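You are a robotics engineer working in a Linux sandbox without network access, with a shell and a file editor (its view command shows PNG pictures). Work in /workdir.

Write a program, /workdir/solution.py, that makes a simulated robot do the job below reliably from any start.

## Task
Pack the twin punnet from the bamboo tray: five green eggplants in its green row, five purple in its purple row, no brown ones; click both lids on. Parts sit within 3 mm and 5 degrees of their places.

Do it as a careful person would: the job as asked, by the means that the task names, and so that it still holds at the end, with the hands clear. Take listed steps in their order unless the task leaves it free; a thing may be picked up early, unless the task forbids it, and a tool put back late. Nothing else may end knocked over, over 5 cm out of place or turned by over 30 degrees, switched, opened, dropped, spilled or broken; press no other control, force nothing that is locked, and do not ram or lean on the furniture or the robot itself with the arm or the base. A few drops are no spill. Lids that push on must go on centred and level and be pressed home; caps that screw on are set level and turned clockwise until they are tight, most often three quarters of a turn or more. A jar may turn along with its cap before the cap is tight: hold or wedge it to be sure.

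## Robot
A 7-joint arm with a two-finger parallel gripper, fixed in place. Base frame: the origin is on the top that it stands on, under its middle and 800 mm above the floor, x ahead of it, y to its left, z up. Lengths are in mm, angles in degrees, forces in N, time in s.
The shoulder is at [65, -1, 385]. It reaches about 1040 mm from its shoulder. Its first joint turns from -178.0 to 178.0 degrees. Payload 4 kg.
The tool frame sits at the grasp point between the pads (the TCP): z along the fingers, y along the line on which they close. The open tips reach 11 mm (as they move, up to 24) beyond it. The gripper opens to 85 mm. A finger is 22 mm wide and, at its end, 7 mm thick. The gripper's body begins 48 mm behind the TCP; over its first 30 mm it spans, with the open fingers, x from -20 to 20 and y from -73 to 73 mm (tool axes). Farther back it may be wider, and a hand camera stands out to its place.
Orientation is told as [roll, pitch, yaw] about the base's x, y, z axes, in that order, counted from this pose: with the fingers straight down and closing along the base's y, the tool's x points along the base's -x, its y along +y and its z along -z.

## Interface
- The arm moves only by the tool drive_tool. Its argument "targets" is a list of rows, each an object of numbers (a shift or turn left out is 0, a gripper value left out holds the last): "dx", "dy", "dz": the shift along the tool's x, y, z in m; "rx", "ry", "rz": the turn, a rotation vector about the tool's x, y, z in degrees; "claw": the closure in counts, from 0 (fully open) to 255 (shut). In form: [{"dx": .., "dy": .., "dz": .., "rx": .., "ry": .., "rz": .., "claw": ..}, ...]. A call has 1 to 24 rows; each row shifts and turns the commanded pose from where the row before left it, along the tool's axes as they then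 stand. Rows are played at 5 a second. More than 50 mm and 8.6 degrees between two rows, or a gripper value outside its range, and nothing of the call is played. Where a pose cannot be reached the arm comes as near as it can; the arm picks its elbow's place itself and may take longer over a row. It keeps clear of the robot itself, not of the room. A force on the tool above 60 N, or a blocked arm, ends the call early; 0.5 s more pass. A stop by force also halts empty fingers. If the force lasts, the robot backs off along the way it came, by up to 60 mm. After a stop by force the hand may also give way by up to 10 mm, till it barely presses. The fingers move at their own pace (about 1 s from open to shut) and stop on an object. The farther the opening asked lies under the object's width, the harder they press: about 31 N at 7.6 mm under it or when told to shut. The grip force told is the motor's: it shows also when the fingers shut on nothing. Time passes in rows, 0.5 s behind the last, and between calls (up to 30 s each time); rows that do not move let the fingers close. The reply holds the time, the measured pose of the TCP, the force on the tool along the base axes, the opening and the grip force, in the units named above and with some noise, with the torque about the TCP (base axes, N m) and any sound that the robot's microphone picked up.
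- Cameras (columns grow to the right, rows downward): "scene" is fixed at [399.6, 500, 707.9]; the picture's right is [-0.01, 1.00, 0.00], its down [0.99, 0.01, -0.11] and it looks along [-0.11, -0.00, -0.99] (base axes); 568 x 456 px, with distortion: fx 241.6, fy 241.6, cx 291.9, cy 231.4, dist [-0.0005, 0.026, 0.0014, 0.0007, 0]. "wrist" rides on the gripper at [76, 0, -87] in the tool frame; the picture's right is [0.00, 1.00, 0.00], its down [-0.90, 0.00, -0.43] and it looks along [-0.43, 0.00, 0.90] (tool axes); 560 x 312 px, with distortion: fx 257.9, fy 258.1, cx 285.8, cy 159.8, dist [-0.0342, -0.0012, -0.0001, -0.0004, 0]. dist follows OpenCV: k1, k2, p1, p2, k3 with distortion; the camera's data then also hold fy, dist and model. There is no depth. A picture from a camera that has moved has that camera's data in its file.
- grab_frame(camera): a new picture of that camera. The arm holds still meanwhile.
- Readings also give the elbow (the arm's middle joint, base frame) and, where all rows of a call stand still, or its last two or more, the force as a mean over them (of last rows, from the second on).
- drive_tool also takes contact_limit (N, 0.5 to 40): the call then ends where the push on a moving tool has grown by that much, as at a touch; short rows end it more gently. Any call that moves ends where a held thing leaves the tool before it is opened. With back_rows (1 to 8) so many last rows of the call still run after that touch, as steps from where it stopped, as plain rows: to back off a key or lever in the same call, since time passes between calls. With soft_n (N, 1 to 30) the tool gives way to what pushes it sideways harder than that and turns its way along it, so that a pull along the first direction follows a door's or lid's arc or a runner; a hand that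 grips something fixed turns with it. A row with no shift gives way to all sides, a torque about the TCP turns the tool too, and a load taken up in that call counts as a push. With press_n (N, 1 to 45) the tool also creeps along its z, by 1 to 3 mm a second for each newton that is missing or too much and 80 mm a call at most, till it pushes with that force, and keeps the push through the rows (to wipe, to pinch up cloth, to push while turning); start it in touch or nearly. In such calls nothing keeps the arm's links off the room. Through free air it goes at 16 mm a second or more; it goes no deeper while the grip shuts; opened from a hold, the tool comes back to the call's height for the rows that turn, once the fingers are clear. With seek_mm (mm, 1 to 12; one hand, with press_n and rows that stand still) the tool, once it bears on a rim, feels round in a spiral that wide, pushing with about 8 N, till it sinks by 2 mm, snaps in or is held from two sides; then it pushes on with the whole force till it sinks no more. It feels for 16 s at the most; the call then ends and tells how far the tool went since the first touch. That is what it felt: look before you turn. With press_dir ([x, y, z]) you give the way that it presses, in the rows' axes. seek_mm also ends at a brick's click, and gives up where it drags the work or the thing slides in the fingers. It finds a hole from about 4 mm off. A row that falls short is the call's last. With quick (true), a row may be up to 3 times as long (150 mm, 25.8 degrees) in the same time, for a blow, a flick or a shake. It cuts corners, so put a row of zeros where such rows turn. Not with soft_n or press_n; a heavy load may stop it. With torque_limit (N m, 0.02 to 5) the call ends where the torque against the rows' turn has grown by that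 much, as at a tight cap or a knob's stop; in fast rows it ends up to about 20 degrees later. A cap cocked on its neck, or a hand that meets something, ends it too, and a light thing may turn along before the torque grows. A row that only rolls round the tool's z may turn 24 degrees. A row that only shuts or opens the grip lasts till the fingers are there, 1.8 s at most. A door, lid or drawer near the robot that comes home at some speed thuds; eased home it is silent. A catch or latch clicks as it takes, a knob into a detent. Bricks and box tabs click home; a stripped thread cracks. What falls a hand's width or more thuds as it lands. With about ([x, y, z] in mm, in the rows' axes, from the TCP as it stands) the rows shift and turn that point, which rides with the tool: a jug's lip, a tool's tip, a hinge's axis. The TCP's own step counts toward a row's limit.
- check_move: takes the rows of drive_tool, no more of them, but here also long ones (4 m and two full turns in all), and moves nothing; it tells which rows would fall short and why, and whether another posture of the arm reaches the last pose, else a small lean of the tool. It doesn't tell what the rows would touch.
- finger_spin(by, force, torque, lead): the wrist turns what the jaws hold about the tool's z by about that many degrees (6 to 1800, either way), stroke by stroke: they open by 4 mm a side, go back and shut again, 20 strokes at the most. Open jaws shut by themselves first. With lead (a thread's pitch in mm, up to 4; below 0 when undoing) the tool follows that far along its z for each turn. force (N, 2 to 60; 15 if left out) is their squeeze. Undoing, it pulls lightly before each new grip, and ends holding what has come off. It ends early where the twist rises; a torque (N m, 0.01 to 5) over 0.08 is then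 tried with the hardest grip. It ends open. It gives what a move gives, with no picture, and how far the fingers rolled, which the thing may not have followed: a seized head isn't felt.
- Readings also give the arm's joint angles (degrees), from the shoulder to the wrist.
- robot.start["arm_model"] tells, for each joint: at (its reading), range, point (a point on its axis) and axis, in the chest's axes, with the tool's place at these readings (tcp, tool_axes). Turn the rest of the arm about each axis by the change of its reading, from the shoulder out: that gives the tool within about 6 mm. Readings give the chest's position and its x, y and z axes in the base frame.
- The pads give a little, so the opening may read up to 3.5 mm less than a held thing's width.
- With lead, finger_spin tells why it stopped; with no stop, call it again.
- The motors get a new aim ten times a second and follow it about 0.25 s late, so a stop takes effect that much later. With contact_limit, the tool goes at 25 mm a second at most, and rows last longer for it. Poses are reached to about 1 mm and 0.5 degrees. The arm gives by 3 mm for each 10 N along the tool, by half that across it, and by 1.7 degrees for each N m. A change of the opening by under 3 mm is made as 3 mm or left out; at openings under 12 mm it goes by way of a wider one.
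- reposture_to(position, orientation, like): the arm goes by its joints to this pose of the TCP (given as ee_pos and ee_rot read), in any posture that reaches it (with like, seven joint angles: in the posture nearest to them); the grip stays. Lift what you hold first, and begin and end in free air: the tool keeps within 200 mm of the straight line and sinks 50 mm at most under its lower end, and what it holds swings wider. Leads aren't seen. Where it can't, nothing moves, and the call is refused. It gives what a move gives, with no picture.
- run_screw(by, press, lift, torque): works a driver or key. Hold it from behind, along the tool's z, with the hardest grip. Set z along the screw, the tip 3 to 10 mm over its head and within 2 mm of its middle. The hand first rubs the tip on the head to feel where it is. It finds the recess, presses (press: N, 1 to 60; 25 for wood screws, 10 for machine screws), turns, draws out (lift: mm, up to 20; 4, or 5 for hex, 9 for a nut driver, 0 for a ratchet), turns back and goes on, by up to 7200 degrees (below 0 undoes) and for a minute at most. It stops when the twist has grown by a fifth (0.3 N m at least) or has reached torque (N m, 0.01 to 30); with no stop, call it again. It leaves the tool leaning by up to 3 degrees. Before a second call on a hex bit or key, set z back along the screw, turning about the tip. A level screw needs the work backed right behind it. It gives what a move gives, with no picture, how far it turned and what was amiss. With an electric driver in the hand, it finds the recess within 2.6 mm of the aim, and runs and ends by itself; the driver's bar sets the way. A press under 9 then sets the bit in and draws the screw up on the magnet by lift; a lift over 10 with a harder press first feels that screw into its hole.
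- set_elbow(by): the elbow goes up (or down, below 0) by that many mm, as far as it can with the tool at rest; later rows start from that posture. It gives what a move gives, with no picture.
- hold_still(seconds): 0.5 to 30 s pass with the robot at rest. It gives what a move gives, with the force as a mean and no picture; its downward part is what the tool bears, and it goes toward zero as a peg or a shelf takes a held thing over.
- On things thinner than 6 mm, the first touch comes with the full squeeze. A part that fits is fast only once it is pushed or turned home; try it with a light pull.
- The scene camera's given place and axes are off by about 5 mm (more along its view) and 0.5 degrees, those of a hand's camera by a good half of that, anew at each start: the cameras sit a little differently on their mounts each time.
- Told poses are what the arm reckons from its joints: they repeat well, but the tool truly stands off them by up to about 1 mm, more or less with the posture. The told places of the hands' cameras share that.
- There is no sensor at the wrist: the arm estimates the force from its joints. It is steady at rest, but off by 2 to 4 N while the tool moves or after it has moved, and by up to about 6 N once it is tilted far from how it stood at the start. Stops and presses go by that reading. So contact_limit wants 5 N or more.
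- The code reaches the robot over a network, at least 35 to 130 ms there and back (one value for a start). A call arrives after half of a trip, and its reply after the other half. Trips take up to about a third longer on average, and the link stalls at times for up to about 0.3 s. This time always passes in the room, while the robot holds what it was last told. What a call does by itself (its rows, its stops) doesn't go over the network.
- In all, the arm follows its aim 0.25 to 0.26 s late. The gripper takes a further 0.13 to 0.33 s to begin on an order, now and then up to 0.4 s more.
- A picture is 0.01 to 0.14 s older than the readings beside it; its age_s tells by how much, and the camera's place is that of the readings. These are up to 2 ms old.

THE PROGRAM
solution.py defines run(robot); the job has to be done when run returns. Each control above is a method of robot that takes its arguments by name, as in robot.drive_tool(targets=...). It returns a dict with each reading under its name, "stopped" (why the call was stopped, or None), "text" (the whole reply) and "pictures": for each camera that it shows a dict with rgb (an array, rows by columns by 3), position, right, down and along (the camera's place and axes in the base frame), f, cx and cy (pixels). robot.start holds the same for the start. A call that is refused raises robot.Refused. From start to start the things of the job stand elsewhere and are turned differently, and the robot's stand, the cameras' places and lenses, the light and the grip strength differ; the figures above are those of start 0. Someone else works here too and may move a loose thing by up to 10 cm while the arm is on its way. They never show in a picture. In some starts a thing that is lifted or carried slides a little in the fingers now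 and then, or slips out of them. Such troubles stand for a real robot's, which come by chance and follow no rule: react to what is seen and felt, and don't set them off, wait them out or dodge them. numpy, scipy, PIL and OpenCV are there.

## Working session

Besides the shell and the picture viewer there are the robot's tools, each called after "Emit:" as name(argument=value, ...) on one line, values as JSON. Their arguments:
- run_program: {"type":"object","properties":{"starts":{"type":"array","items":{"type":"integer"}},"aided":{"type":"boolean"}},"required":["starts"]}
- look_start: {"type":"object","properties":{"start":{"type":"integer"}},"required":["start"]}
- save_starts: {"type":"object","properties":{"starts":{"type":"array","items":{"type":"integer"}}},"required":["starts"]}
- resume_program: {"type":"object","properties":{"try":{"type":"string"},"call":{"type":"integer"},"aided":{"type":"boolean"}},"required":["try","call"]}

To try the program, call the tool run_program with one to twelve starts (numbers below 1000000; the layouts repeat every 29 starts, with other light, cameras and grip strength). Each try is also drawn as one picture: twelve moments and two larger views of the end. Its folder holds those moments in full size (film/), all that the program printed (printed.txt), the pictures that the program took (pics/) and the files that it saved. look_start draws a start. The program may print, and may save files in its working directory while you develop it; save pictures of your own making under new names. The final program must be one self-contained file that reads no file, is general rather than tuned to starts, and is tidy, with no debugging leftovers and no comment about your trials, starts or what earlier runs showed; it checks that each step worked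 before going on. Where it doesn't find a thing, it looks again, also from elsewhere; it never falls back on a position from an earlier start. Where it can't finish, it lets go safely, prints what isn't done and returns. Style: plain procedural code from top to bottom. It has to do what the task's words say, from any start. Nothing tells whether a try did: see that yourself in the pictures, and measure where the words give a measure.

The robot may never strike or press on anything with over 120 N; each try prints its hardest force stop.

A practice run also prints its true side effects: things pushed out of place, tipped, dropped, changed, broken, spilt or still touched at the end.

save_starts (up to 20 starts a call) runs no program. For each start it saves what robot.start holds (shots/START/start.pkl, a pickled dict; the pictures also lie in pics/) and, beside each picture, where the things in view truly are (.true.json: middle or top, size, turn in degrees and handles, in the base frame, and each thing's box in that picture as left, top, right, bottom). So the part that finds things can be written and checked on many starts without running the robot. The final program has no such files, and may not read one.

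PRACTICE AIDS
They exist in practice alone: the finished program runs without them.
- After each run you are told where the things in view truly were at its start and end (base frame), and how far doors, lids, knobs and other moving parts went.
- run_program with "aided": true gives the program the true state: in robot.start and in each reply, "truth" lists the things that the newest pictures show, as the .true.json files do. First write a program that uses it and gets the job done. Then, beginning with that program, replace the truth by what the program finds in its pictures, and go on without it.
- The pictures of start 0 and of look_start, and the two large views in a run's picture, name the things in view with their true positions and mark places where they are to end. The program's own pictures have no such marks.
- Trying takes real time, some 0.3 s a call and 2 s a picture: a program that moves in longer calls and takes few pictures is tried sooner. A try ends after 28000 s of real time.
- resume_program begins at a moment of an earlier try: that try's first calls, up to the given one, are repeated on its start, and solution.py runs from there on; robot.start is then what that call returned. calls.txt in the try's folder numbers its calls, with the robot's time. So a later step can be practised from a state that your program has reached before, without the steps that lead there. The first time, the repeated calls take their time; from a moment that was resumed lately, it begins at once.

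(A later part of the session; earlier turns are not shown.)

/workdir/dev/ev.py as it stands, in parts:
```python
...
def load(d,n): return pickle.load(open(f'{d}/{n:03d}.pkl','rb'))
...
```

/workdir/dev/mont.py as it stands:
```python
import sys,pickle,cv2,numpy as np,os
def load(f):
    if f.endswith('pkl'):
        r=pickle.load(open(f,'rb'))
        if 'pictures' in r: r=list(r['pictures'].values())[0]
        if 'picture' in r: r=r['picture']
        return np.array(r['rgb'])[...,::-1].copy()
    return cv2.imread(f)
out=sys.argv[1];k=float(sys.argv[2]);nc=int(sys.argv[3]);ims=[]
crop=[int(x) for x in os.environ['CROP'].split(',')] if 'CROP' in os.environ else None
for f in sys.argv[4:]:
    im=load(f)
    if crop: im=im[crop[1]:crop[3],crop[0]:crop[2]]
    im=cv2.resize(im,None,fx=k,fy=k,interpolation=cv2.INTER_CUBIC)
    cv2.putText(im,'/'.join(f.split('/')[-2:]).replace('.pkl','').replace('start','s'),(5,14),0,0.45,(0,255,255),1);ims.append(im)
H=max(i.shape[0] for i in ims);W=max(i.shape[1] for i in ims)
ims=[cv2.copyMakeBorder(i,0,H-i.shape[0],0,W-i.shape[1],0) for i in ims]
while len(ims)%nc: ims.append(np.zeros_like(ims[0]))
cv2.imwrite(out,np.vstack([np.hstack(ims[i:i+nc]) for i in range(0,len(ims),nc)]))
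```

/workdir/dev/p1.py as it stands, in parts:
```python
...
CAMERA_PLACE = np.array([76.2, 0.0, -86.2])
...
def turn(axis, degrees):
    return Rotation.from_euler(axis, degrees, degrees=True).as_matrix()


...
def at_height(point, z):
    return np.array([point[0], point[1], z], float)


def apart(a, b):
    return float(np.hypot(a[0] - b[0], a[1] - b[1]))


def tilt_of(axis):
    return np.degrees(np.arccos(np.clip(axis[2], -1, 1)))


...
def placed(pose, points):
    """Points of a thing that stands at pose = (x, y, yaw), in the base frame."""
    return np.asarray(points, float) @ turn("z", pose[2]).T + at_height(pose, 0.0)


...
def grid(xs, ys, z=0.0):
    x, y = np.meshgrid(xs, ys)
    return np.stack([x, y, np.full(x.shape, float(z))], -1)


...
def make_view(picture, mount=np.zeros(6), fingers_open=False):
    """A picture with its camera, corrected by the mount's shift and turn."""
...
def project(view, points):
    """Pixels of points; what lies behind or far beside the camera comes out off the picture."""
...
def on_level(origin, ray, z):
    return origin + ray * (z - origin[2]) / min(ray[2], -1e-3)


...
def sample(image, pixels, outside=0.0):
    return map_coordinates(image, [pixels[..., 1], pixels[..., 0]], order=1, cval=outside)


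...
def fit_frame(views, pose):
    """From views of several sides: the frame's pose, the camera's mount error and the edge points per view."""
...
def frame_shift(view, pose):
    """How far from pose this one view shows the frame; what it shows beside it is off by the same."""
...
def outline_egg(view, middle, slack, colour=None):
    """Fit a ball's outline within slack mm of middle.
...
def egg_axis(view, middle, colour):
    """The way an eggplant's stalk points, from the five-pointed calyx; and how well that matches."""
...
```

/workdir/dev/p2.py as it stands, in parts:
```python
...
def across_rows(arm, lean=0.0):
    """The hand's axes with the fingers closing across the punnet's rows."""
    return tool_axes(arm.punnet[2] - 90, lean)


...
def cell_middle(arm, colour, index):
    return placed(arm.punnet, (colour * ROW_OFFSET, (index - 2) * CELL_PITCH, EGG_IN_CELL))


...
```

Emit:
run_program(starts=[170,173,165], aided=true)

```text
start 170: the program ran to its end; ended at 434 s after 347 calls; force stops 0; side effects: none; picture: runs/032_start170/film.png
truly, at the start (base frame, mm): trimmed eggplant middle [509.0, 579.0, 24.0], turned 10.0 degrees; trimmed eggplant middle [469.0, 541.0, 24.0], turned 150.0 degrees; trimmed eggplant middle [429.0, 501.0, 24.0], turned -25.0 degrees; trimmed eggplant middle [510.0, 499.0, 24.0], turned 44.0 degrees; trimmed eggplant middle [468.0, 459.0, 24.0], turned 36.0 degrees; trimmed eggplant middle [596.0, 493.0, 24.0], turned -105.0 degrees; trimmed eggplant middle [552.0, 456.0, 24.0], turned -52.0 degrees; trimmed eggplant middle [508.0, 412.0, 24.0], turned 122.0 degrees; trimmed eggplant middle [589.0, 413.0, 24.0], turned -165.0 degrees; trimmed eggplant middle [548.0, 374.0, 24.0], turned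 -139.0 degrees; punnet lid middle [282.0, 254.0, 21.0], turned -133.0 degrees; punnet lid middle [197.0, 159.0, 21.0], turned -109.0 degrees; scale bowl middle [658.0, -134.0, 212.0], turned -135.0 degrees; dial scale cradle middle [658.0, -134.0, 185.0], slid to -0.0 (shut -2.0, open 16.0); scale needle middle [608.0, -85.0, 94.0], turned to -0.0 degrees (shut -60.0, open 410.0); dial scale middle [657.0, -134.0, 83.0], turned -135.0 degrees
truly, at the end (base frame, mm): trimmed eggplant middle [342.0, 415.0, 31.0], turned 93.0 degrees; trimmed eggplant middle [357.0, 312.0, 31.0], turned 150.0 degrees; trimmed eggplant middle [432.0, 326.0, 31.0], turned -25.0 degrees; trimmed eggplant middle [327.0, 342.0, 31.0], turned 45.0 degrees; trimmed eggplant middle [463.0, 295.0, 31.0], turned 36.0 degrees; trimmed eggplant middle [298.0, 372.0, 31.0], turned -13.0 degrees; trimmed eggplant middle [372.0, 385.0, 31.0], turned -53.0 degrees; trimmed eggplant middle [418.0, 251.0, 31.0], turned 121.0 degrees; trimmed eggplant middle [402.0, 355.0, 31.0], turned -165.0 degrees; trimmed eggplant middle [388.0, 282.0, 31.0], turned -140.0 degrees; punnet lid middle [401.0, 355.0, 39.0], turned -135.0 degrees; punnet lid middle [357.0, 311.0, 39.0], turned -135.0 degrees; twin punnet middle [379.0, 333.0, 18.0], turned -135.0 degrees; bamboo tray middle [530.0, 475.0, 8.0], turned -136.0 degrees; spoiled eggplant middle [554.0, 538.0, 24.0], turned 143.0 degrees; spoiled eggplant middle [632.0, 452.0, 24.0], turned 172.0 degrees
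truly, parts that move: dial scale cradle slides from -2 (shut) to 16 (open) mm: -0 at the start, -0 to -0 on the way, -0 at the end; scale needle turns from -60 (shut) to 410 (open) degrees: -0 at the start, -0 to -0 on the way, -0 at the end

start 173: the program ran to its end; ended at 479 s after 389 calls; force stops 0; side effects: none; picture: runs/032_start173/film.png
truly, at the start (base frame, mm): trimmed eggplant middle [509.0, 555.0, 24.0], turned 18.0 degrees; trimmed eggplant middle [474.0, 512.0, 24.0], turned 158.0 degrees; trimmed eggplant middle [440.0, 467.0, 24.0], turned -17.0 degrees; trimmed eggplant middle [521.0, 477.0, 24.0], turned 52.0 degrees; trimmed eggplant middle [485.0, 431.0, 24.0], turned 44.0 degrees; trimmed eggplant middle [607.0, 483.0, 24.0], turned -97.0 degrees; trimmed eggplant middle [568.0, 439.0, 24.0], turned -44.0 degrees; trimmed eggplant middle [531.0, 390.0, 24.0], turned 130.0 degrees; trimmed eggplant middle [611.0, 403.0, 24.0], turned -157.0 degrees; trimmed eggplant middle [576.0, 358.0, 24.0], turned -131.0 degrees; punnet lid middle [316.0, 226.0, 21.0], turned -136.0 degrees; punnet lid middle [229.0, 172.0, 21.0], turned -141.0 degrees; twin punnet middle [379.0, 332.0, 18.0], turned -135.0 degrees; bamboo tray middle [544.0, 456.0, 8.0], turned -128.0 degrees; spoiled eggplant middle [649.0, 447.0, 24.0], turned 180.0 degrees; scale needle middle [608.0, -85.0, 94.0], turned to -0.0 degrees (shut -60.0, open 410.0)
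truly, at the end (base frame, mm): trimmed eggplant middle [342.0, 415.0, 31.0], turned 19.0 degrees; trimmed eggplant middle [358.0, 312.0, 31.0], turned 158.0 degrees; trimmed eggplant middle [462.0, 294.0, 31.0], turned -17.0 degrees; trimmed eggplant middle [328.0, 342.0, 31.0], turned 53.0 degrees; trimmed eggplant middle [432.0, 324.0, 31.0], turned 44.0 degrees; trimmed eggplant middle [299.0, 371.0, 31.0], turned -4.0 degrees; trimmed eggplant middle [403.0, 355.0, 31.0], turned -45.0 degrees; trimmed eggplant middle [419.0, 251.0, 31.0], turned 129.0 degrees; trimmed eggplant middle [372.0, 384.0, 31.0], turned -156.0 degrees; trimmed eggplant middle [387.0, 281.0, 31.0], turned -130.0 degrees; punnet lid middle [401.0, 355.0, 39.0], turned -135.0 degrees; punnet lid middle [358.0, 311.0, 39.0], turned -135.0 degrees; twin punnet middle [380.0, 333.0, 18.0], turned -135.0 degrees; bamboo tray middle [544.0, 456.0, 8.0], turned -128.0 degrees; spoiled eggplant middle [558.0, 521.0, 24.0], turned 151.0 degrees; spoiled eggplant middle [649.0, 447.0, 24.0], turned 180.0 degrees
truly, parts that move: scale needle turns from -60 (shut) to 410 (open) degrees: -0 at the start, -0 to -0 on the way, -0 at the end; top left drawer unit drawer slides from 0 (shut) to 393 (open) mm: 0 at the start, 0 to 0 on the way, 0 at the end; top right drawer unit drawer slides from 0 (shut) to 393 (open) mm: 0 at the start, 0 to 0 on the way, 0 at the end

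start 165: the program ran to its end; ended at 616 s after 441 calls; force stops 0; side effects: none; picture: runs/032_start165/film.png
truly, at the start (base frame, mm): trimmed eggplant middle [524.0, 550.0, 24.0], turned 14.0 degrees; trimmed eggplant middle [486.0, 510.0, 24.0], turned 154.0 degrees; trimmed eggplant middle [449.0, 467.0, 24.0], turned -21.0 degrees; trimmed eggplant middle [530.0, 471.0, 24.0], turned 48.0 degrees; trimmed eggplant middle [491.0, 428.0, 24.0], turned 40.0 degrees; trimmed eggplant middle [616.0, 472.0, 24.0], turned -101.0 degrees; trimmed eggplant middle [575.0, 431.0, 24.0], turned -48.0 degrees; trimmed eggplant middle [535.0, 384.0, 24.0], turned 126.0 degrees; trimmed eggplant middle [615.0, 391.0, 24.0], turned -161.0 degrees; trimmed eggplant middle [577.0, 349.0, 24.0], turned -135.0 degrees; punnet lid middle [269.0, 257.0, 21.0], turned 45.0 degrees; punnet lid middle [217.0, 135.0, 21.0], turned -140.0 degrees; twin punnet middle [379.0, 332.0, 18.0], turned -135.0 degrees; bamboo tray middle [552.0, 449.0, 8.0], turned -132.0 degrees; spoiled eggplant middle [571.0, 513.0, 24.0], turned 147.0 degrees
truly, at the end (base frame, mm): trimmed eggplant middle [340.0, 414.0, 31.0], turned 99.0 degrees; trimmed eggplant middle [357.0, 310.0, 31.0], turned 154.0 degrees; trimmed eggplant middle [461.0, 293.0, 31.0], turned -21.0 degrees; trimmed eggplant middle [326.0, 340.0, 31.0], turned 48.0 degrees; trimmed eggplant middle [431.0, 323.0, 31.0], turned 40.0 degrees; trimmed eggplant middle [296.0, 369.0, 31.0], turned -6.0 degrees; trimmed eggplant middle [401.0, 354.0, 31.0], turned -48.0 degrees; trimmed eggplant middle [417.0, 250.0, 31.0], turned 126.0 degrees; trimmed eggplant middle [371.0, 384.0, 31.0], turned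 -161.0 degrees; trimmed eggplant middle [387.0, 280.0, 31.0], turned -135.0 degrees; punnet lid middle [400.0, 354.0, 39.0], turned 45.0 degrees; punnet lid middle [120.0, 136.0, 21.0], turned -138.0 degrees; twin punnet middle [379.0, 332.0, 18.0], turned -135.0 degrees
Stopped: a lid could not be put on
Not done: the purple row's lid is not clicked on.
```

```bash
cd /workdir && python3 dev/sum.py 032; grep -n "== lid\|stickers\|lid \|!!\|swing" runs/032_start165/log.txt | cut -c1-220 | head -80
```

```text
165 eggs 10 grips 10 !! 0 lids U (-90,30,0) (-90,40,-75) (-90,45,-75) (-90,50,-75) (-90,40,-75) (-90,45,-75) (-90,50,-75) (-90,40,-75) (-90,45,-75) (-90,50,-75) (-90,40,-75) (-90,45,-75) (-90,50,-75) held 2 ['snap'] left 0  L1/39/0 L294/21/0 E10 1.5 t3 Stopped: a lid could not be put on|Not done: the purple row's lid is not clicked on.
170 eggs 10 grips 11 !! 0 lids U (-90,15,0) U held 4 ['snap', 'snap'] left 0  L0/39/0 L0/39/0 E10 2.0 t3 
173 eggs 10 grips 14 !! 0 lids U (-270,10,0) U held 4 ['snap', 'snap'] left 0  L1/39/0 L0/39/0 E10 1.1 t3 
1:swing [398.1 317.3 272.4] [ 44  29   2  95  -1  57 -88]
295:lid on row None
298:stickers [[-131.0, 24.0, 39.0], [-255.0, -25.0, 40.0]]
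299:== lid 1 [269.8 256.   41. ] (-90, 0, 0)
303:lid rough [0.2 0.8 0. ] [-0.2  0.2 -0. ]
304:lid seen [0.2 0.8 0. ] [ 0.  0. -0.]
307:lid gripped [270.1 256.9  51.3] [48.4, 48.4, 48.4] 3.90
312:lid held 50 [ 0.4  0.  49.8] [-0.   0.  -0.1] 48.40 3.30
315:lid held 22 [-0.   0.4 23.3] [-0.  -0.   0.1] 52.00 9.70
322:lid on row [ 0.8 -0.8  1.4] [0.  0.  0.2]
330:lid on row [-0.5 -0.6  0.1] [0. 0. 0.]
333:lid on row None
336:stickers [[-255.0, -25.0, 40.0]]
337:== lid -1 [216.9 134.6  41. ] (-90, 30, 0)
344:lid on row None
347:stickers []
350:stickers [[-334.0, 47.0, 27.0]]
351:== lid -1 [119.8 135.8  41. ] (-90, 40, -75)
360:lid on row None
363:stickers []
366:stickers [[-337.0, 47.0, 24.0]]
367:== lid -1 [119.7 135.3  41. ] (-90, 45, -75)
376:lid on row None
379:stickers []
382:stickers [[-335.0, 47.0, 26.0]]
383:== lid -1 [119.9 135.8  41. ] (-90, 50, -75)
392:lid on row None
395:stickers []
398:stickers [[-336.0, 47.0, 25.0]]
399:== lid -1 [119.6 135.6  41. ] (-90, 40, -75)
408:lid on row None
411:stickers []
414:stickers [[-330.0, 46.0, 31.0]]
415:== lid -1 [119.8 135.4  41. ] (-90, 45, -75)
424:lid on row None
427:stickers []
429:swing [379.3 332.3 230.5] [45 32 -1 99  1 50 -2]
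433:stickers [[-337.0, 47.0, 24.0]]
434:== lid -1 [119.6 135.3  41. ] (-90, 50, -75)
443:lid on row None
446:stickers []
449:stickers [[-332.0, 46.0, 30.0]]
450:== lid -1 [119.7 135.5  41. ] (-90, 40, -75)
459:lid on row None
462:stickers []
465:stickers [[-331.0, 46.0, 31.0]]
466:== lid -1 [119.5 135.6  41. ] (-90, 45, -75)
475:lid on row None
478:stickers []
481:stickers [[-332.0, 46.0, 29.0]]
482:== lid -1 [119.7 135.7  41. ] (-90, 50, -75)
491:lid on row None
494:stickers []
497:stickers [[-336.0, 47.0, 25.0]]
498:== lid -1 [119.9 135.8  41. ] (-90, 40, -75)
507:lid on row None
510:stickers []
513:stickers [[-374.0, 52.0, -24.0]]
514:== lid -1 [120.  135.6  41. ] (-90, 45, -75)
523:lid on row None
526:stickers []
529:stickers [[-336.0, 47.0, 25.0]]
530:== lid -1 [119.9 135.4  41. ] (-90, 50, -75)
```

```bash
cd /workdir && for s in 170 173; do echo $s; grep "^egg\|== egg\|^row\|^punnet\|!!" runs/032_start$s/log.txt | cut -c1-160; done
```

```text
170
punnet [379.  333.3  45. ] [-0.2 -3.4  5.  -0.2 -0.   0.2] 113.25
== egg -1 [507.8 412.6  23. ] to [417.1 251.3  30. ]
egg 0.78 [ 0.5 -1.2] 5.66 0.90
== egg -1 [548.7 374.   23. ] to [387.1 281.4  30. ]
egg 0.71 [ 0.8 -1.1] 3.70 0.95
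== egg 1 [468.4 460.1  23. ] to [461.  295.2  30. ]
egg 0.89 [ 1.  -1.2] 5.41 0.90
== egg 1 [429.  501.7  23. ] to [430.9 325.2  30. ]
egg 0.82 [ 1.3 -0.3] 2.83 0.89
== egg 1 [589.3 413.9  23. ] to [400.9 355.3  30. ]
egg 0.89 [ 0.6 -0.5] 2.47 0.80
== egg 1 [552.4 456.4  23. ] to [370.8 385.3  30. ]
egg 0.90 [1. 0.] 3.04 0.77
== egg -1 [468.7 542.   23. ] to [357.  311.4  30. ]
egg 0.69 [-0.2  0.1] 4.36 0.94
== egg -1 [510.7 500.2  23. ] to [327.  341.5  30. ]
egg 0.67 [ 1.  -1.1] 6.53 0.93
== egg 1 [509.6 579.5  23. ] to [340.8 415.4  30. ]
egg 0.96 [0.6 0.1] 3.61 0.85
== egg -1 [596.6 494.1  23. ] to [296.9 371.5  30. ]
egg 0.61 [ 1.1 -0.5] 4.07 0.94
egg 0.82 [ 0.5 -0.9] 4.52 0.90
egg 0.71 [ 0.8 -1.2] 4.02 0.95
egg 0.71 [-0.3  0.1] 3.98 0.94
egg 0.60 [ 1.7 -1.4] 7.16 0.95
egg 0.60 [0.1 0.7] 7.37 0.93
egg 0.67 [ 1.  -0.2] 3.47 0.93
row -1 []
egg 0.94 [ 1.  -1.2] 5.03 0.90
egg 0.83 [ 1.5 -0.6] 2.12 0.87
egg 0.86 [ 0.7 -0.7] 2.71 0.79
egg 0.85 [ 1.  -0.1] 3.01 0.76
egg 0.94 [0.6 0.1] 3.59 0.85
row 1 []
173
punnet [378.7 333.9  44.9] [-0.5 -3.6 -0.6 -0.1 -0.1 -0.1] 116.00
== egg 1 [440.2 468.3  23. ] to [460.7 295.5  30. ]
egg 0.97 [ 0.1 -1.3] 3.42 0.91
== egg 1 [485.1 432.8  23. ] to [430.7 325.6  30. ]
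egg 0.93 [ 1.9 -1.3] 3.84 0.95
egg 0.90 [-0.3 -0.3] 4.27 0.95
== egg -1 [530.6 391.1  23. ] to [416.7 251.8  30. ]
egg 0.76 [ 1.3 -1.1] 5.29 0.91
== egg -1 [576.6 358.8  23. ] to [386.8 281.9  30. ]
egg 0.71 [ 1.5 -2.1] 3.31 0.95
egg 0.68 [-0.4  0.6] 2.48 0.94
== egg -1 [474.2 513.5  23. ] to [356.8 312.   30. ]
egg 0.83 [ 1.6 -1.9] 4.73 0.96
egg 0.64 [0.7 0.4] 3.90 0.95
== egg -1 [521.2 478.1  23. ] to [326.8 342.1  30. ]
egg 0.75 [ 2.3 -0.9] 4.79 0.94
egg 0.60 [1.2 0.6] 4.66 0.93
== egg 1 [568.4 440.5  23. ] to [400.7 355.7  30. ]
egg 0.99 [ 1.  -0.9] 4.25 0.81
== egg 1 [611.2 403.7  23. ] to [370.7 385.9  30. ]
egg 0.97 [-0.2 -0.5] 2.58 0.83
== egg 1 [509.2 556.3  23. ] to [340.7 416.   30. ]
egg 1.00 [1.2 0.2] 3.66 0.83
== egg -1 [607.3 484.2  23. ] to [296.8 372.2  30. ]
egg 0.86 [ 1.  -0.4] 3.99 0.95
egg 0.83 [ 1.3 -0.9] 4.27 0.92
egg 0.58 [-0.3  0.2] 3.97 0.94
egg 0.82 [0.7 0.6] 4.13 0.95
egg 0.72 [1.1 0.5] 6.05 0.94
egg 0.83 [ 1.  -0.3] 4.11 0.94
row -1 []
egg 0.92 [ 0.1 -1.5] 2.65 0.90
egg 0.83 [-0.2 -0.4] 4.36 0.94
egg 0.99 [ 1.1 -1.1] 3.88 0.81
egg 0.93 [-0.2 -0.5] 2.47 0.82
egg 1.00 [1.2 0.2] 3.65 0.84
row 1 []
```

```bash
cd /workdir && sed -n 336,395p runs/032_start165/log.txt | cut -c1-230
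```

```text
stickers [[-255.0, -25.0, 40.0]]
== lid -1 [216.9 134.6  41. ] (-90, 30, 0)
  move [223.4 126.9 158.3] [-0.9  0.5 -0.2] [0.1 0.  0.2] 68.40 [ 0.5 -1.5 -0.2] None J [-37  49 -56 139  28  27  90]
  move [223.4 126.9  93.3] [-0.6  0.3 -0.4] [0.1 0.  0.2] 68.40 [-0.6 -2.  -0.4] None J [-26  56 -39 140  38  14  88]
  pic 80 call 278 []
  move [223.2 127.  125. ] [-0.3 -0.1 -0.5] [ 0.1 -0.1  0.2] 68.40 [ 1.3 -1.2 -1.7] None J [-32  53 -47 140  34  20  88]
  move [357.7 310.3 134. ] [0.  1.1 0. ] [-0.   0.2  0.1] 68.40 [ 1.2 -2.2  0.5] None J [ 26  44 -29 108  34  37  58]
  pic 81 call 282 [('ant', [357.0, 310.0, 31.0], 154.0, 3)]
lid on row None
  move [317.7 153.9 266.4] [ 0.1 -0.1  0.1] [-0.4 -0.1 -0. ] 85.20 [ 1.2 -1.8 -0.5] None J [-34  36 -64 117  10  54 102]
  pic 82 call 284 
stickers []
  move [290.6 243.2 295.3] [ 0.2  0.  -0.1] [-0.1 -0.2 -0.1] 85.20 [1.  0.2 1.1] None J [ 24  14 -26 115   8  53 -10]
  pic 83 call 286 
stickers [[-334.0, 47.0, 27.0]]
== lid -1 [119.8 135.8  41. ] (-90, 40, -75)
  move [379.6 332.3 230. ] [-0.2  0.2 -0.3] [ 0.1 -0.1 -0.1] 85.20 [ 1.3 -0.5  1.2] None J [ 31  34 -22  98  15  51 -14]
  move [379.6 332.3 230. ] [-0.2  0.1  0.1] [ 0.2  0.2 -0.2] 85.20 [ 1.1 -0.3 -0.5] None J [ 18  40 -44  97  32  56  57]
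  move [177.2  69.3 156.3] [-0.3  0.8 -0.3] [-0.1  0.1 -0.1] 68.40 [ 0.9 -2.5  0. ] None J [-57  59 -58 141  32  38 102]
  move [177.2  69.3  91.3] [ 0.4  0.2 -0.2] [ 0.   0.1 -0.2] 68.40 [ 0.5 -2.5  0. ] None J [-50  67 -44 140  44  28 100]
  pic 84 call 291 []
  move [177.3  69.4 125. ] [-0.2 -0.1 -0.3] [-0. -0. -0.] 68.40 [ 0.4 -1.5 -2.1] None J [-54  63 -51 140  38  33 101]
  move [357.7 310.3 134. ] [ 0.2 -0.1  0. ] [-0.1 -0.3  0. ] 68.40 [ 1.5 -1.2  0.7] None J [ 25  44 -32 108  37  38  55]
  pic 85 call 295 [('ant', [357.0, 310.0, 31.0], 154.0, 3)]
lid on row None
  move [317.7 153.9 266.4] [-0.2 -0.4 -0.1] [-0.2  0.1 -0. ] 85.20 [ 0.7 -1.3 -1.1] None J [-36  38 -67 116  12  55  99]
  pic 86 call 297 
stickers []
  move [290.6 243.2 295.3] [ 0.4 -0.1 -0.2] [-0.   0.1  0.1] 85.20 [ 2.3 -0.9 -0.3] None J [ 20  14 -32 115  10  53 -12]
  pic 87 call 299 
stickers [[-337.0, 47.0, 24.0]]
== lid -1 [119.7 135.3  41. ] (-90, 45, -75)
  move [379.6 332.3 230. ] [ 0.3 -0.2 -0.2] [-0.   0.1  0. ] 85.20 [ 1.5 -1.6 -0.2] None J [ 29  35 -26  98  19  52 -18]
  move [379.6 332.3 230. ] [ 0.4 -0.7  0.1] [ 0.   0.  -0.1] 85.20 [ 1.4 -0.9  0.8] None J [ 16  41 -48  97  35  58  55]
  move [178.9  68.7 155.1] [-0.2  0.6  0.5] [-0.   0.1 -0.1] 55.20 [ 1.6 -1.5 -0.2] None J [-60  67 -61 137  35  46 101]
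  move [178.9  68.7  90.1] [-0.1  0.4 -0.4] [-0.   0.1 -0.1] 55.20 [ 0.9 -1.8  0.8] None J [-56  75 -50 135  45  38 100]
  pic 88 call 304 []
  move [178.9  68.8 125. ] [-0.3 -0.2 -0.3] [-0.   0.1 -0.1] 55.20 [ 0.6 -1.6 -1.8] None J [-58  71 -56 136  40  42 100]
  move [357.7 310.3 134. ] [ 0.  -0.1  0.2] [-0.1 -0.   0. ] 68.40 [ 0.2 -0.8  0.1] None J [ 21  46 -38 108  43  40  50]
  pic 89 call 308 [('ant', [357.0, 310.0, 31.0], 154.0, 3)]
lid on row None
  move [317.7 153.9 266.4] [-0.1  0.3  0.3] [-0.2 -0.1  0. ] 85.20 [ 0.   0.5 -1. ] None J [-38  42 -73 116  19  57  91]
  pic 90 call 310 
stickers []
  move [290.6 243.2 295.3] [ 0.2  0.3 -0.1] [-0.2 -0.3 -0.1] 85.20 [ 1.8 -0.9 -0.1] None J [ 14  16 -40 114  13  54 -16]
  pic 91 call 312 
stickers [[-335.0, 47.0, 26.0]]
== lid -1 [119.9 135.8  41. ] (-90, 50, -75)
  move [379.6 332.3 230. ] [-0.1  0.7 -0.7] [-0.1 -0.2 -0. ] 85.20 [ 2.  -0.9  1.2] None J [ 25  36 -32  97  23  53 -22]
  move [379.6 332.3 230. ] [-0.3 -0.1 -0.4] [-0.2 -0.   0. ] 85.20 [ 2.4 -1.   0.8] None J [ 13  44 -55  98  41  61  49]
  move [178.9  67.3 153.9] [-0.3  0.5  0.3] [-0.1  0.1 -0.2] 68.40 [-0.5  0.  -0.4] None J [-65  77 -66 134  38  53  96]
  move [178.9  67.3  88.9] [ 0.3  0.7 -0.8] [ 0.   0.  -0.1] 68.40 [-0.7 -2.1  0.1] None J [-62  84 -56 131  48  48  97]
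  pic 92 call 317 []
  move [179.   67.5 125. ] [-0.2 -0.3  0.2] [ 0.   0.  -0.1] 68.40 [ 0.8 -1.6 -1.9] None J [-64  79 -61 133  43  51  97]
  move [357.7 310.3 134. ] [0.1 0.4 0. ] [ 0.  -0.1  0.1] 68.40 [ 1.2 -2.3  0.6] None J [ 16  50 -47 108  51  46  43]
  pic 93 call 321 [('ant', [357.0, 310.0, 31.0], 154.0, 3)]
lid on row None
  move [317.7 153.9 266.4] [ 0.7 -0.3  0.3] [-0.1 -0.1  0. ] 85.20 [0.4 0.8 0.3] None J [-39  49 -81 116  27  60  81]
  pic 94 call 323 
stickers []
```

View /workdir/runs/032_start165/film.png

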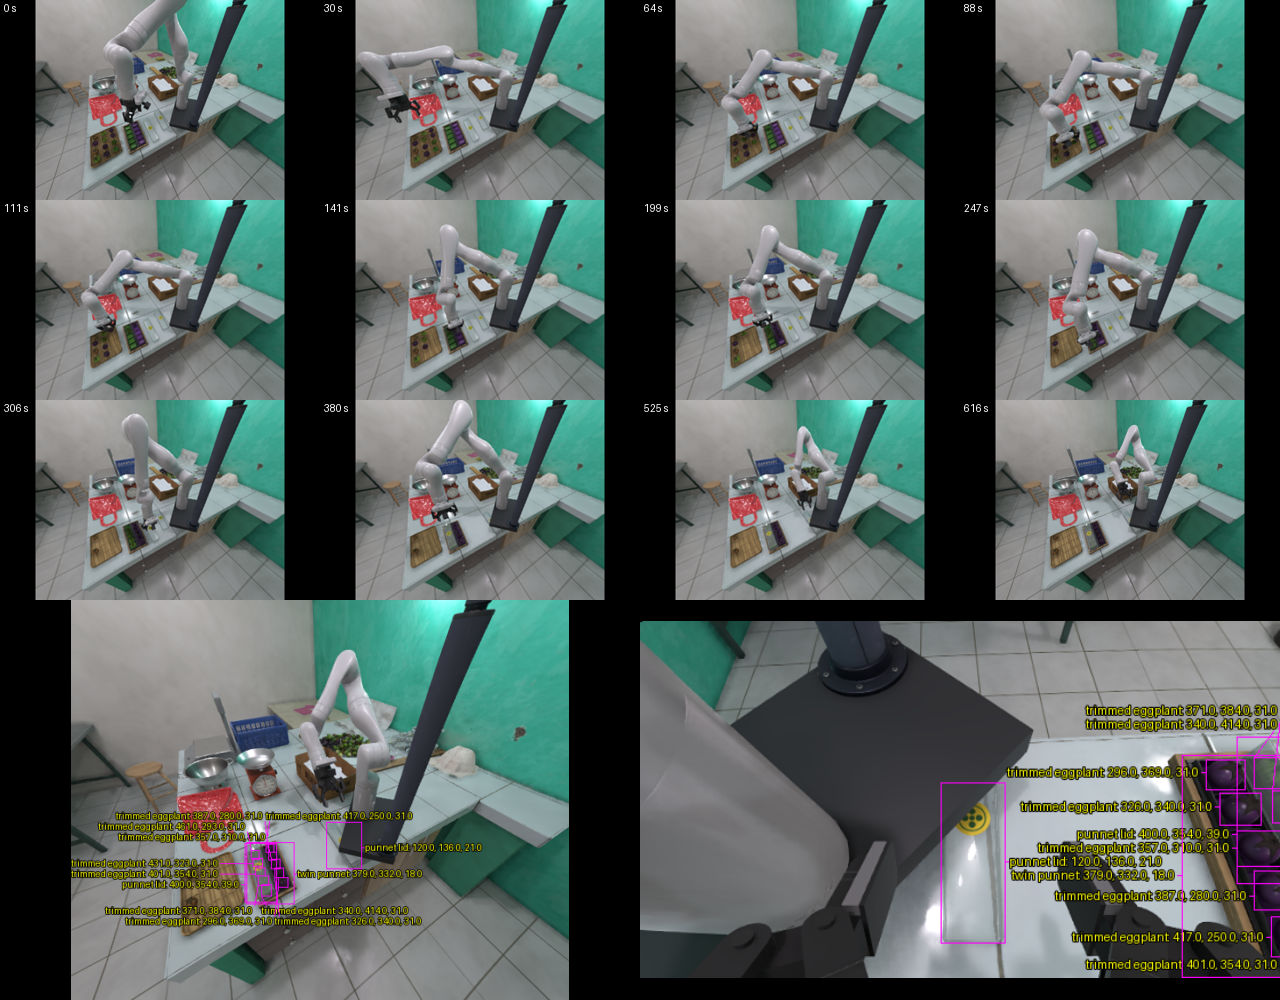

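```bash
cd /workdir && d=runs/032_start165; python3 dev/mont.py dev/a.png 1 2 $d/080.pkl $d/083.pkl $d/084.pkl $d/088.pkl $d/092.pkl $d/082.pkl
```

```text
(no output)
```

View /workdir/dev/a.png

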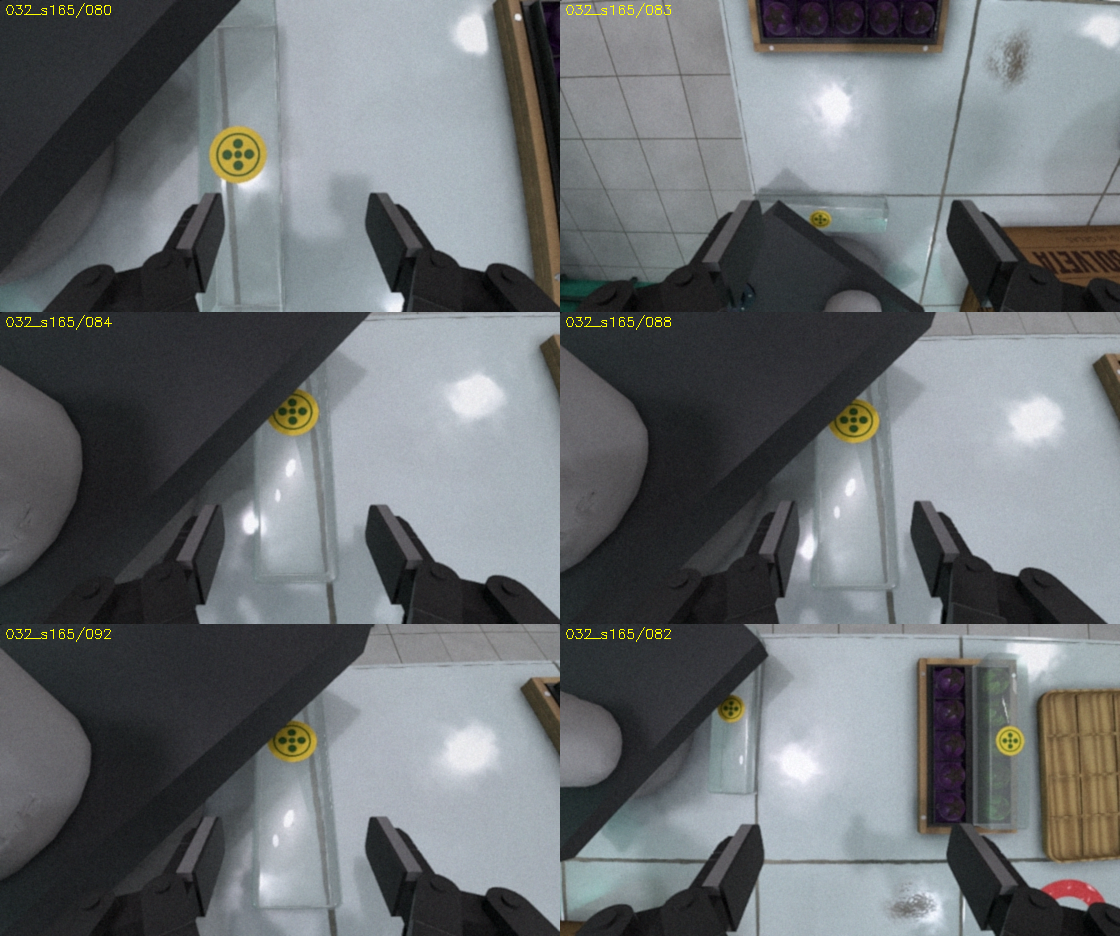

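```bash
cd /workdir && cat dev/ev.py | head -30; cat runs/031_start170/pics/004_wrist.json; cat > dev/replay.py <<'EOF'
import sys,glob,json,pickle
sys.path.insert(0,'/workdir/dev')
from ev import *
np.set_printoptions(suppress=True,precision=1,linewidth=200)
def pic(f):
    j=json.load(open(f[:-4]+'.json')); j['rgb']=cv2.imread(f)[...,::-1].copy(); return j
def setup(d):
    F=sorted(glob.glob(d+'/pics/*_wrist.png'))[1:]
    V=[make_view(pic(f),fingers_open=True) for f in F[:8]]
    return F,V
if __name__=='__main__':
    d=sys.argv[1]; rough=np.array(eval(sys.argv[2]),float)
    F,V=setup(d)
    P,mount,sup=fit_frame(V,rough); print(P,mount,sup)
    arm=SimpleNamespace(punnet=P)
    for f in F[8:]:
        v=make_view(pic(f),mount)
        if abs(v.place[2]-188)>6: continue
        ax=across_rows(arm)
        for c in (1,-1):
            for i in range(5):
                cell=cell_middle(arm,c,i)
                exp=at_height(cell-60*ax[:,0],102)+ax@CAMERA_PLACE
                if apart(exp,v.place)<9:
                    ray,share=outline_egg(v,cell,7); m=on_level(v.place,ray,30); st,match=egg_axis(v,m,c); fs=frame_shift(v,P)
                    print(f[-13:-10],c,i,f'{share:.2f}',((m-cell)@turn('z',P[2]))[:2],(fs@turn('z',P[2]))[:2],f'{tilt_of(st):.1f} {match:.2f}')
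EOF
python3 dev/replay.py runs/031_start170 "[379,333,45]"
```

```text
import sys,re,glob,pickle;sys.path.insert(0,'/workdir/dev')
from p1 import *
np.set_printoptions(suppress=True,precision=1,linewidth=200)
def things(r):
    T=r['truth']; return T['things'] if isinstance(T,dict) else T
def load(d,n): return pickle.load(open(f'{d}/{n:03d}.pkl','rb'))
def view(r): return make_view(r['picture'],r['mount'],r['width']>82)
def egg_near(r,p): return min([t for t in things(r) if 'egg' in t['name']],key=lambda t:apart(t['centre'],p))
def events(d):
    L=open(d+'/log.txt').read().splitlines();n=None;tag=None;out=[]
    for l in L:
        m=re.match(r'  pic (\d+)',l)
        if m:
            n=int(m[1])
            if tag: out.append((tag,n,None));tag=None
        elif l.startswith('gripped'): tag='grip'
        elif l.startswith('held'): tag='held'
        elif l.startswith('egg '): out.append(('check',n,l))
    return out
if __name__=='__main__':
  A=[]
  for d in sorted(glob.glob(f'/workdir/runs/{sys.argv[1]}_start*')):
    o=d.split('/')[-1];g=None
    for tag,n,l in events(d):
        r=load(d,n);p,R=r['ee']
        if tag=='grip': t=egg_near(r,p);g=(t['centre']-p)@R
        if tag=='held':
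            t=egg_near(r,p);h=(t['centre']-p)@R
            if np.linalg.norm(h-g)>1.8 or t['tilt']>5: o+=f" [slide {n} {h-g} tilt {t['tilt']}]"
        if tag=='check':
{"position": [457.1, 244.8, 358.2], "right": [-0.7099, -0.7043, 0.0003], "down": [-0.6346, 0.6397, 0.4336], "along": [-0.3056, 0.3077, -0.9011], "f": 257.9, "cx": 285.8, "cy": 159.8, "fy": 258.1, "dist": [-0.0342, -0.0012, -0.0001, -0.0004, 0], "model": "radial", "age_s": 0.08}[378.9 332.6  45. ] [ 0.  -2.8  5.3 -0.1 -0.1  0.2] 113.625Traceback (most recent call last):
  File "/workdir/dev/replay.py", line 19, in <module>
    ax=across_rows(arm)
       ^^^^^^^^^^^
NameError: name 'across_rows' is not defined
```

```bash
cd /workdir && sed -i 's/^from ev import \*/from final_031 import */' dev/replay.py && python3 dev/replay.py runs/031_start170 "[379,333,45]"
```

```text
[378.9 332.6  45. ] [ 0.  -2.8  5.3 -0.1 -0.1  0.2] 113.625
045 -1 0 0.74 [ 0.1 -0.9] [-0.1 -0. ] 5.4 0.89
067 -1 1 0.62 [ 1.  -0.2] [-0.   0.4] 4.8 0.95
089 1 0 0.85 [ 0.4 -0.7] [-0.1  0.1] 4.8 0.92
111 1 1 0.79 [1.4 0.2] [-0.1  0.3] 2.7 0.89
132 1 2 0.90 [0.9 0. ] [0.  0.4] 2.1 0.79
152 1 3 0.85 [ 1.5 -0.1] [-0. -0.] 2.7 0.76
173 -1 2 0.65 [0.6 0.9] [-0.1  0.4] 3.9 0.93
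193 -1 3 0.62 [ 3.3 -1.7] [-0.   0.5] 12.0 0.94
207 -1 3 0.62 [3.7 5.2] [-0.4  0.3] 5.4 0.94
235 -1 3 0.51 [2.7 3.8] [-0.1  0.1] 6.6 0.95
250 -1 3 0.78 [-0.6 -3. ] [-0.3  0.3] 15.7 0.93
264 -1 3 0.58 [4.3 4.4] [0.2 0.8] 8.0 0.94
283 1 4 0.96 [0.8 0.3] [-0.2  0.1] 3.5 0.85
303 -1 4 0.62 [ 1.1 -0.2] [-0.2 -0.4] 3.4 0.94
305 -1 0 0.83 [-0.1 -0. ] [-0.2  0.4] 3.5 0.91
309 -1 2 0.71 [-0.   1.3] [-0.1  0.8] 3.7 0.94
311 -1 3 0.57 [4. 4.] [-0.2  0.5] 8.2 0.94
325 -1 3 0.54 [ 1.4 -1.1] [-0.2  0.3] 6.0 0.94
339 -1 3 0.69 [0.3 0.2] [-0.3  0.3] 5.8 0.94
341 -1 4 0.56 [ 3.7 -0.9] [-0.2 -0.4] 13.1 0.93
354 -1 4 0.60 [2.  1.2] [-0.2 -0.1] 13.3 0.94
368 -1 4 0.49 [2.4 1.9] [-0.1  0. ] 3.2 0.93
400 1 1 0.76 [-0.3 -0.2] [0.1 0.4] 1.6 0.86
402 1 2 0.86 [ 1.8 -0.4] [0.3 0. ] 2.7 0.79
404 1 3 0.86 [2.3 0.4] [0.1 0.4] 2.7 0.75
```

```bash
cd /workdir && ls runs/031_start170/pics/*_wrist.png | sed 's/.*pics.//;s/_wrist.png//' | tr '\n' ' '; cat > dev/show170.py <<'EOF'
from replay import *
d='/workdir/runs/031_start170'
F,V=setup(d);P,mount,sup=fit_frame(V,np.array([379,333,45.]));arm=SimpleNamespace(punnet=P)
ims=[]
for n in sys.argv[1:]:
    v=make_view(pic(f'{d}/pics/{n}_wrist.png'),mount)
    G=grid(np.arange(-31-32,-31+32,0.25),np.arange(118,-118,-0.25),30)
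    px=project(v,placed(P,G))
    im=np.stack([sample(v.rgb[...,k],px) for k in (2,1,0)],-1)
    im=np.clip(im*2.0,0,255).astype(np.uint8).copy()
    for i in range(5):
        cv2.circle(im,(128,int((118-(i-2)*42.5)*4)),int(16.4*4),(0,255,255),1)
    cv2.putText(im,n,(5,14),0,0.5,(0,255,0),1)
    ims.append(im)
cv2.imwrite('/workdir/dev/a.png',cv2.resize(np.hstack(ims),None,fx=.75,fy=.75,interpolation=cv2.INTER_AREA))
EOF
cd dev && python3 show170.py 193 207 235 250 264 311 325 339
```

```text
000 004 006 009 011 014 016 018 021 023 025 028 045 048 050 067 070 072 089 092 094 111 113 115 132 134 136 152 155 157 173 175 177 193 207 221 235 250 264 266 268 283 285 287 303 305 307 309 311 325 339 341 354 368 382 384 386 400 402 404 417 420 422 424 427 434 437 439 447 453 455 457 460 462 470 474 476 479 487 496 498 501 509 513 515 521 526 528 531 533 542 545 551 559 
```

View /workdir/dev/a.png

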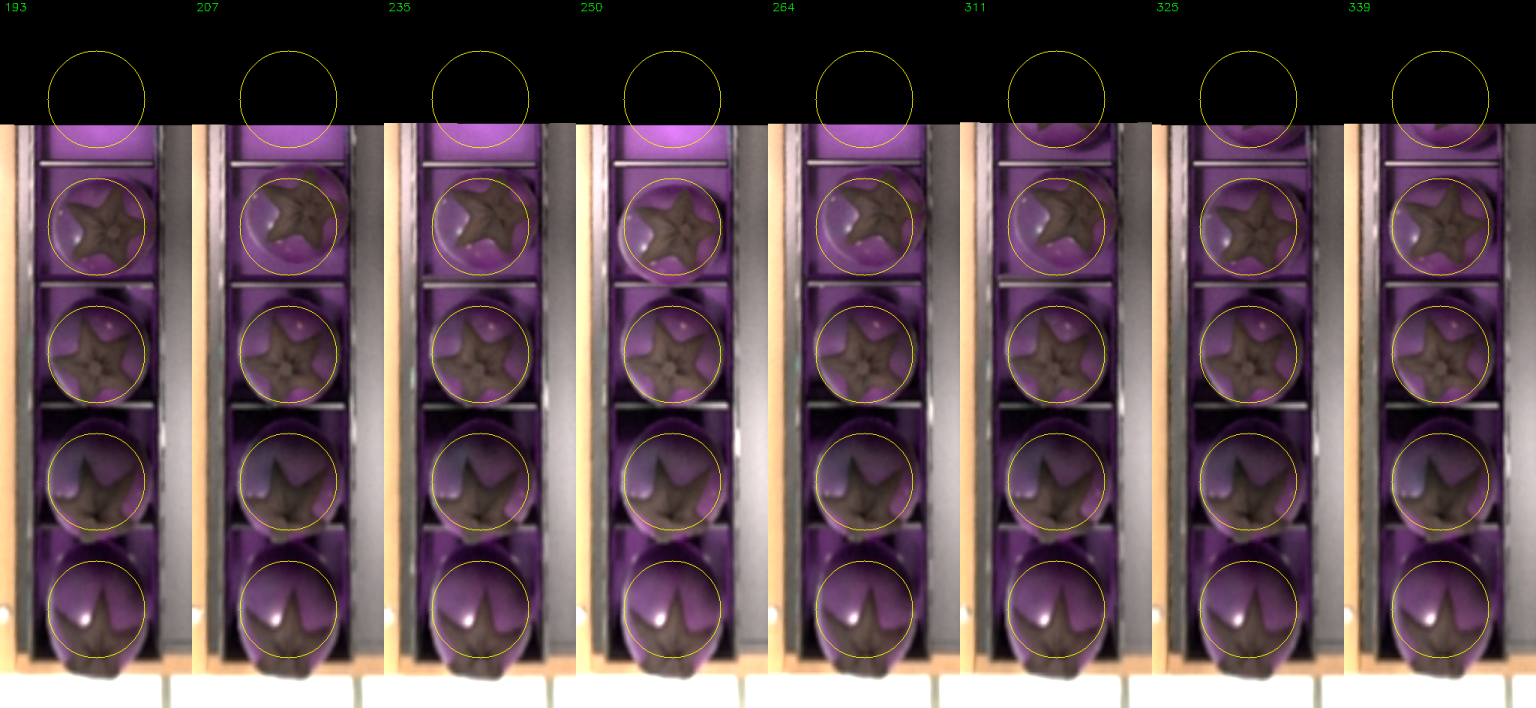

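```bash
cd /workdir && d=runs/031_start170/pics; python3 dev/mont.py dev/a.png 0.62 4 $(for n in 460 462 470 474 476 479 487 496 498 501 509 513 515 521 526 528 531 533 542 545 551 559; do echo $d/${n}_wrist.png; done)
```

```text
(no output)
```

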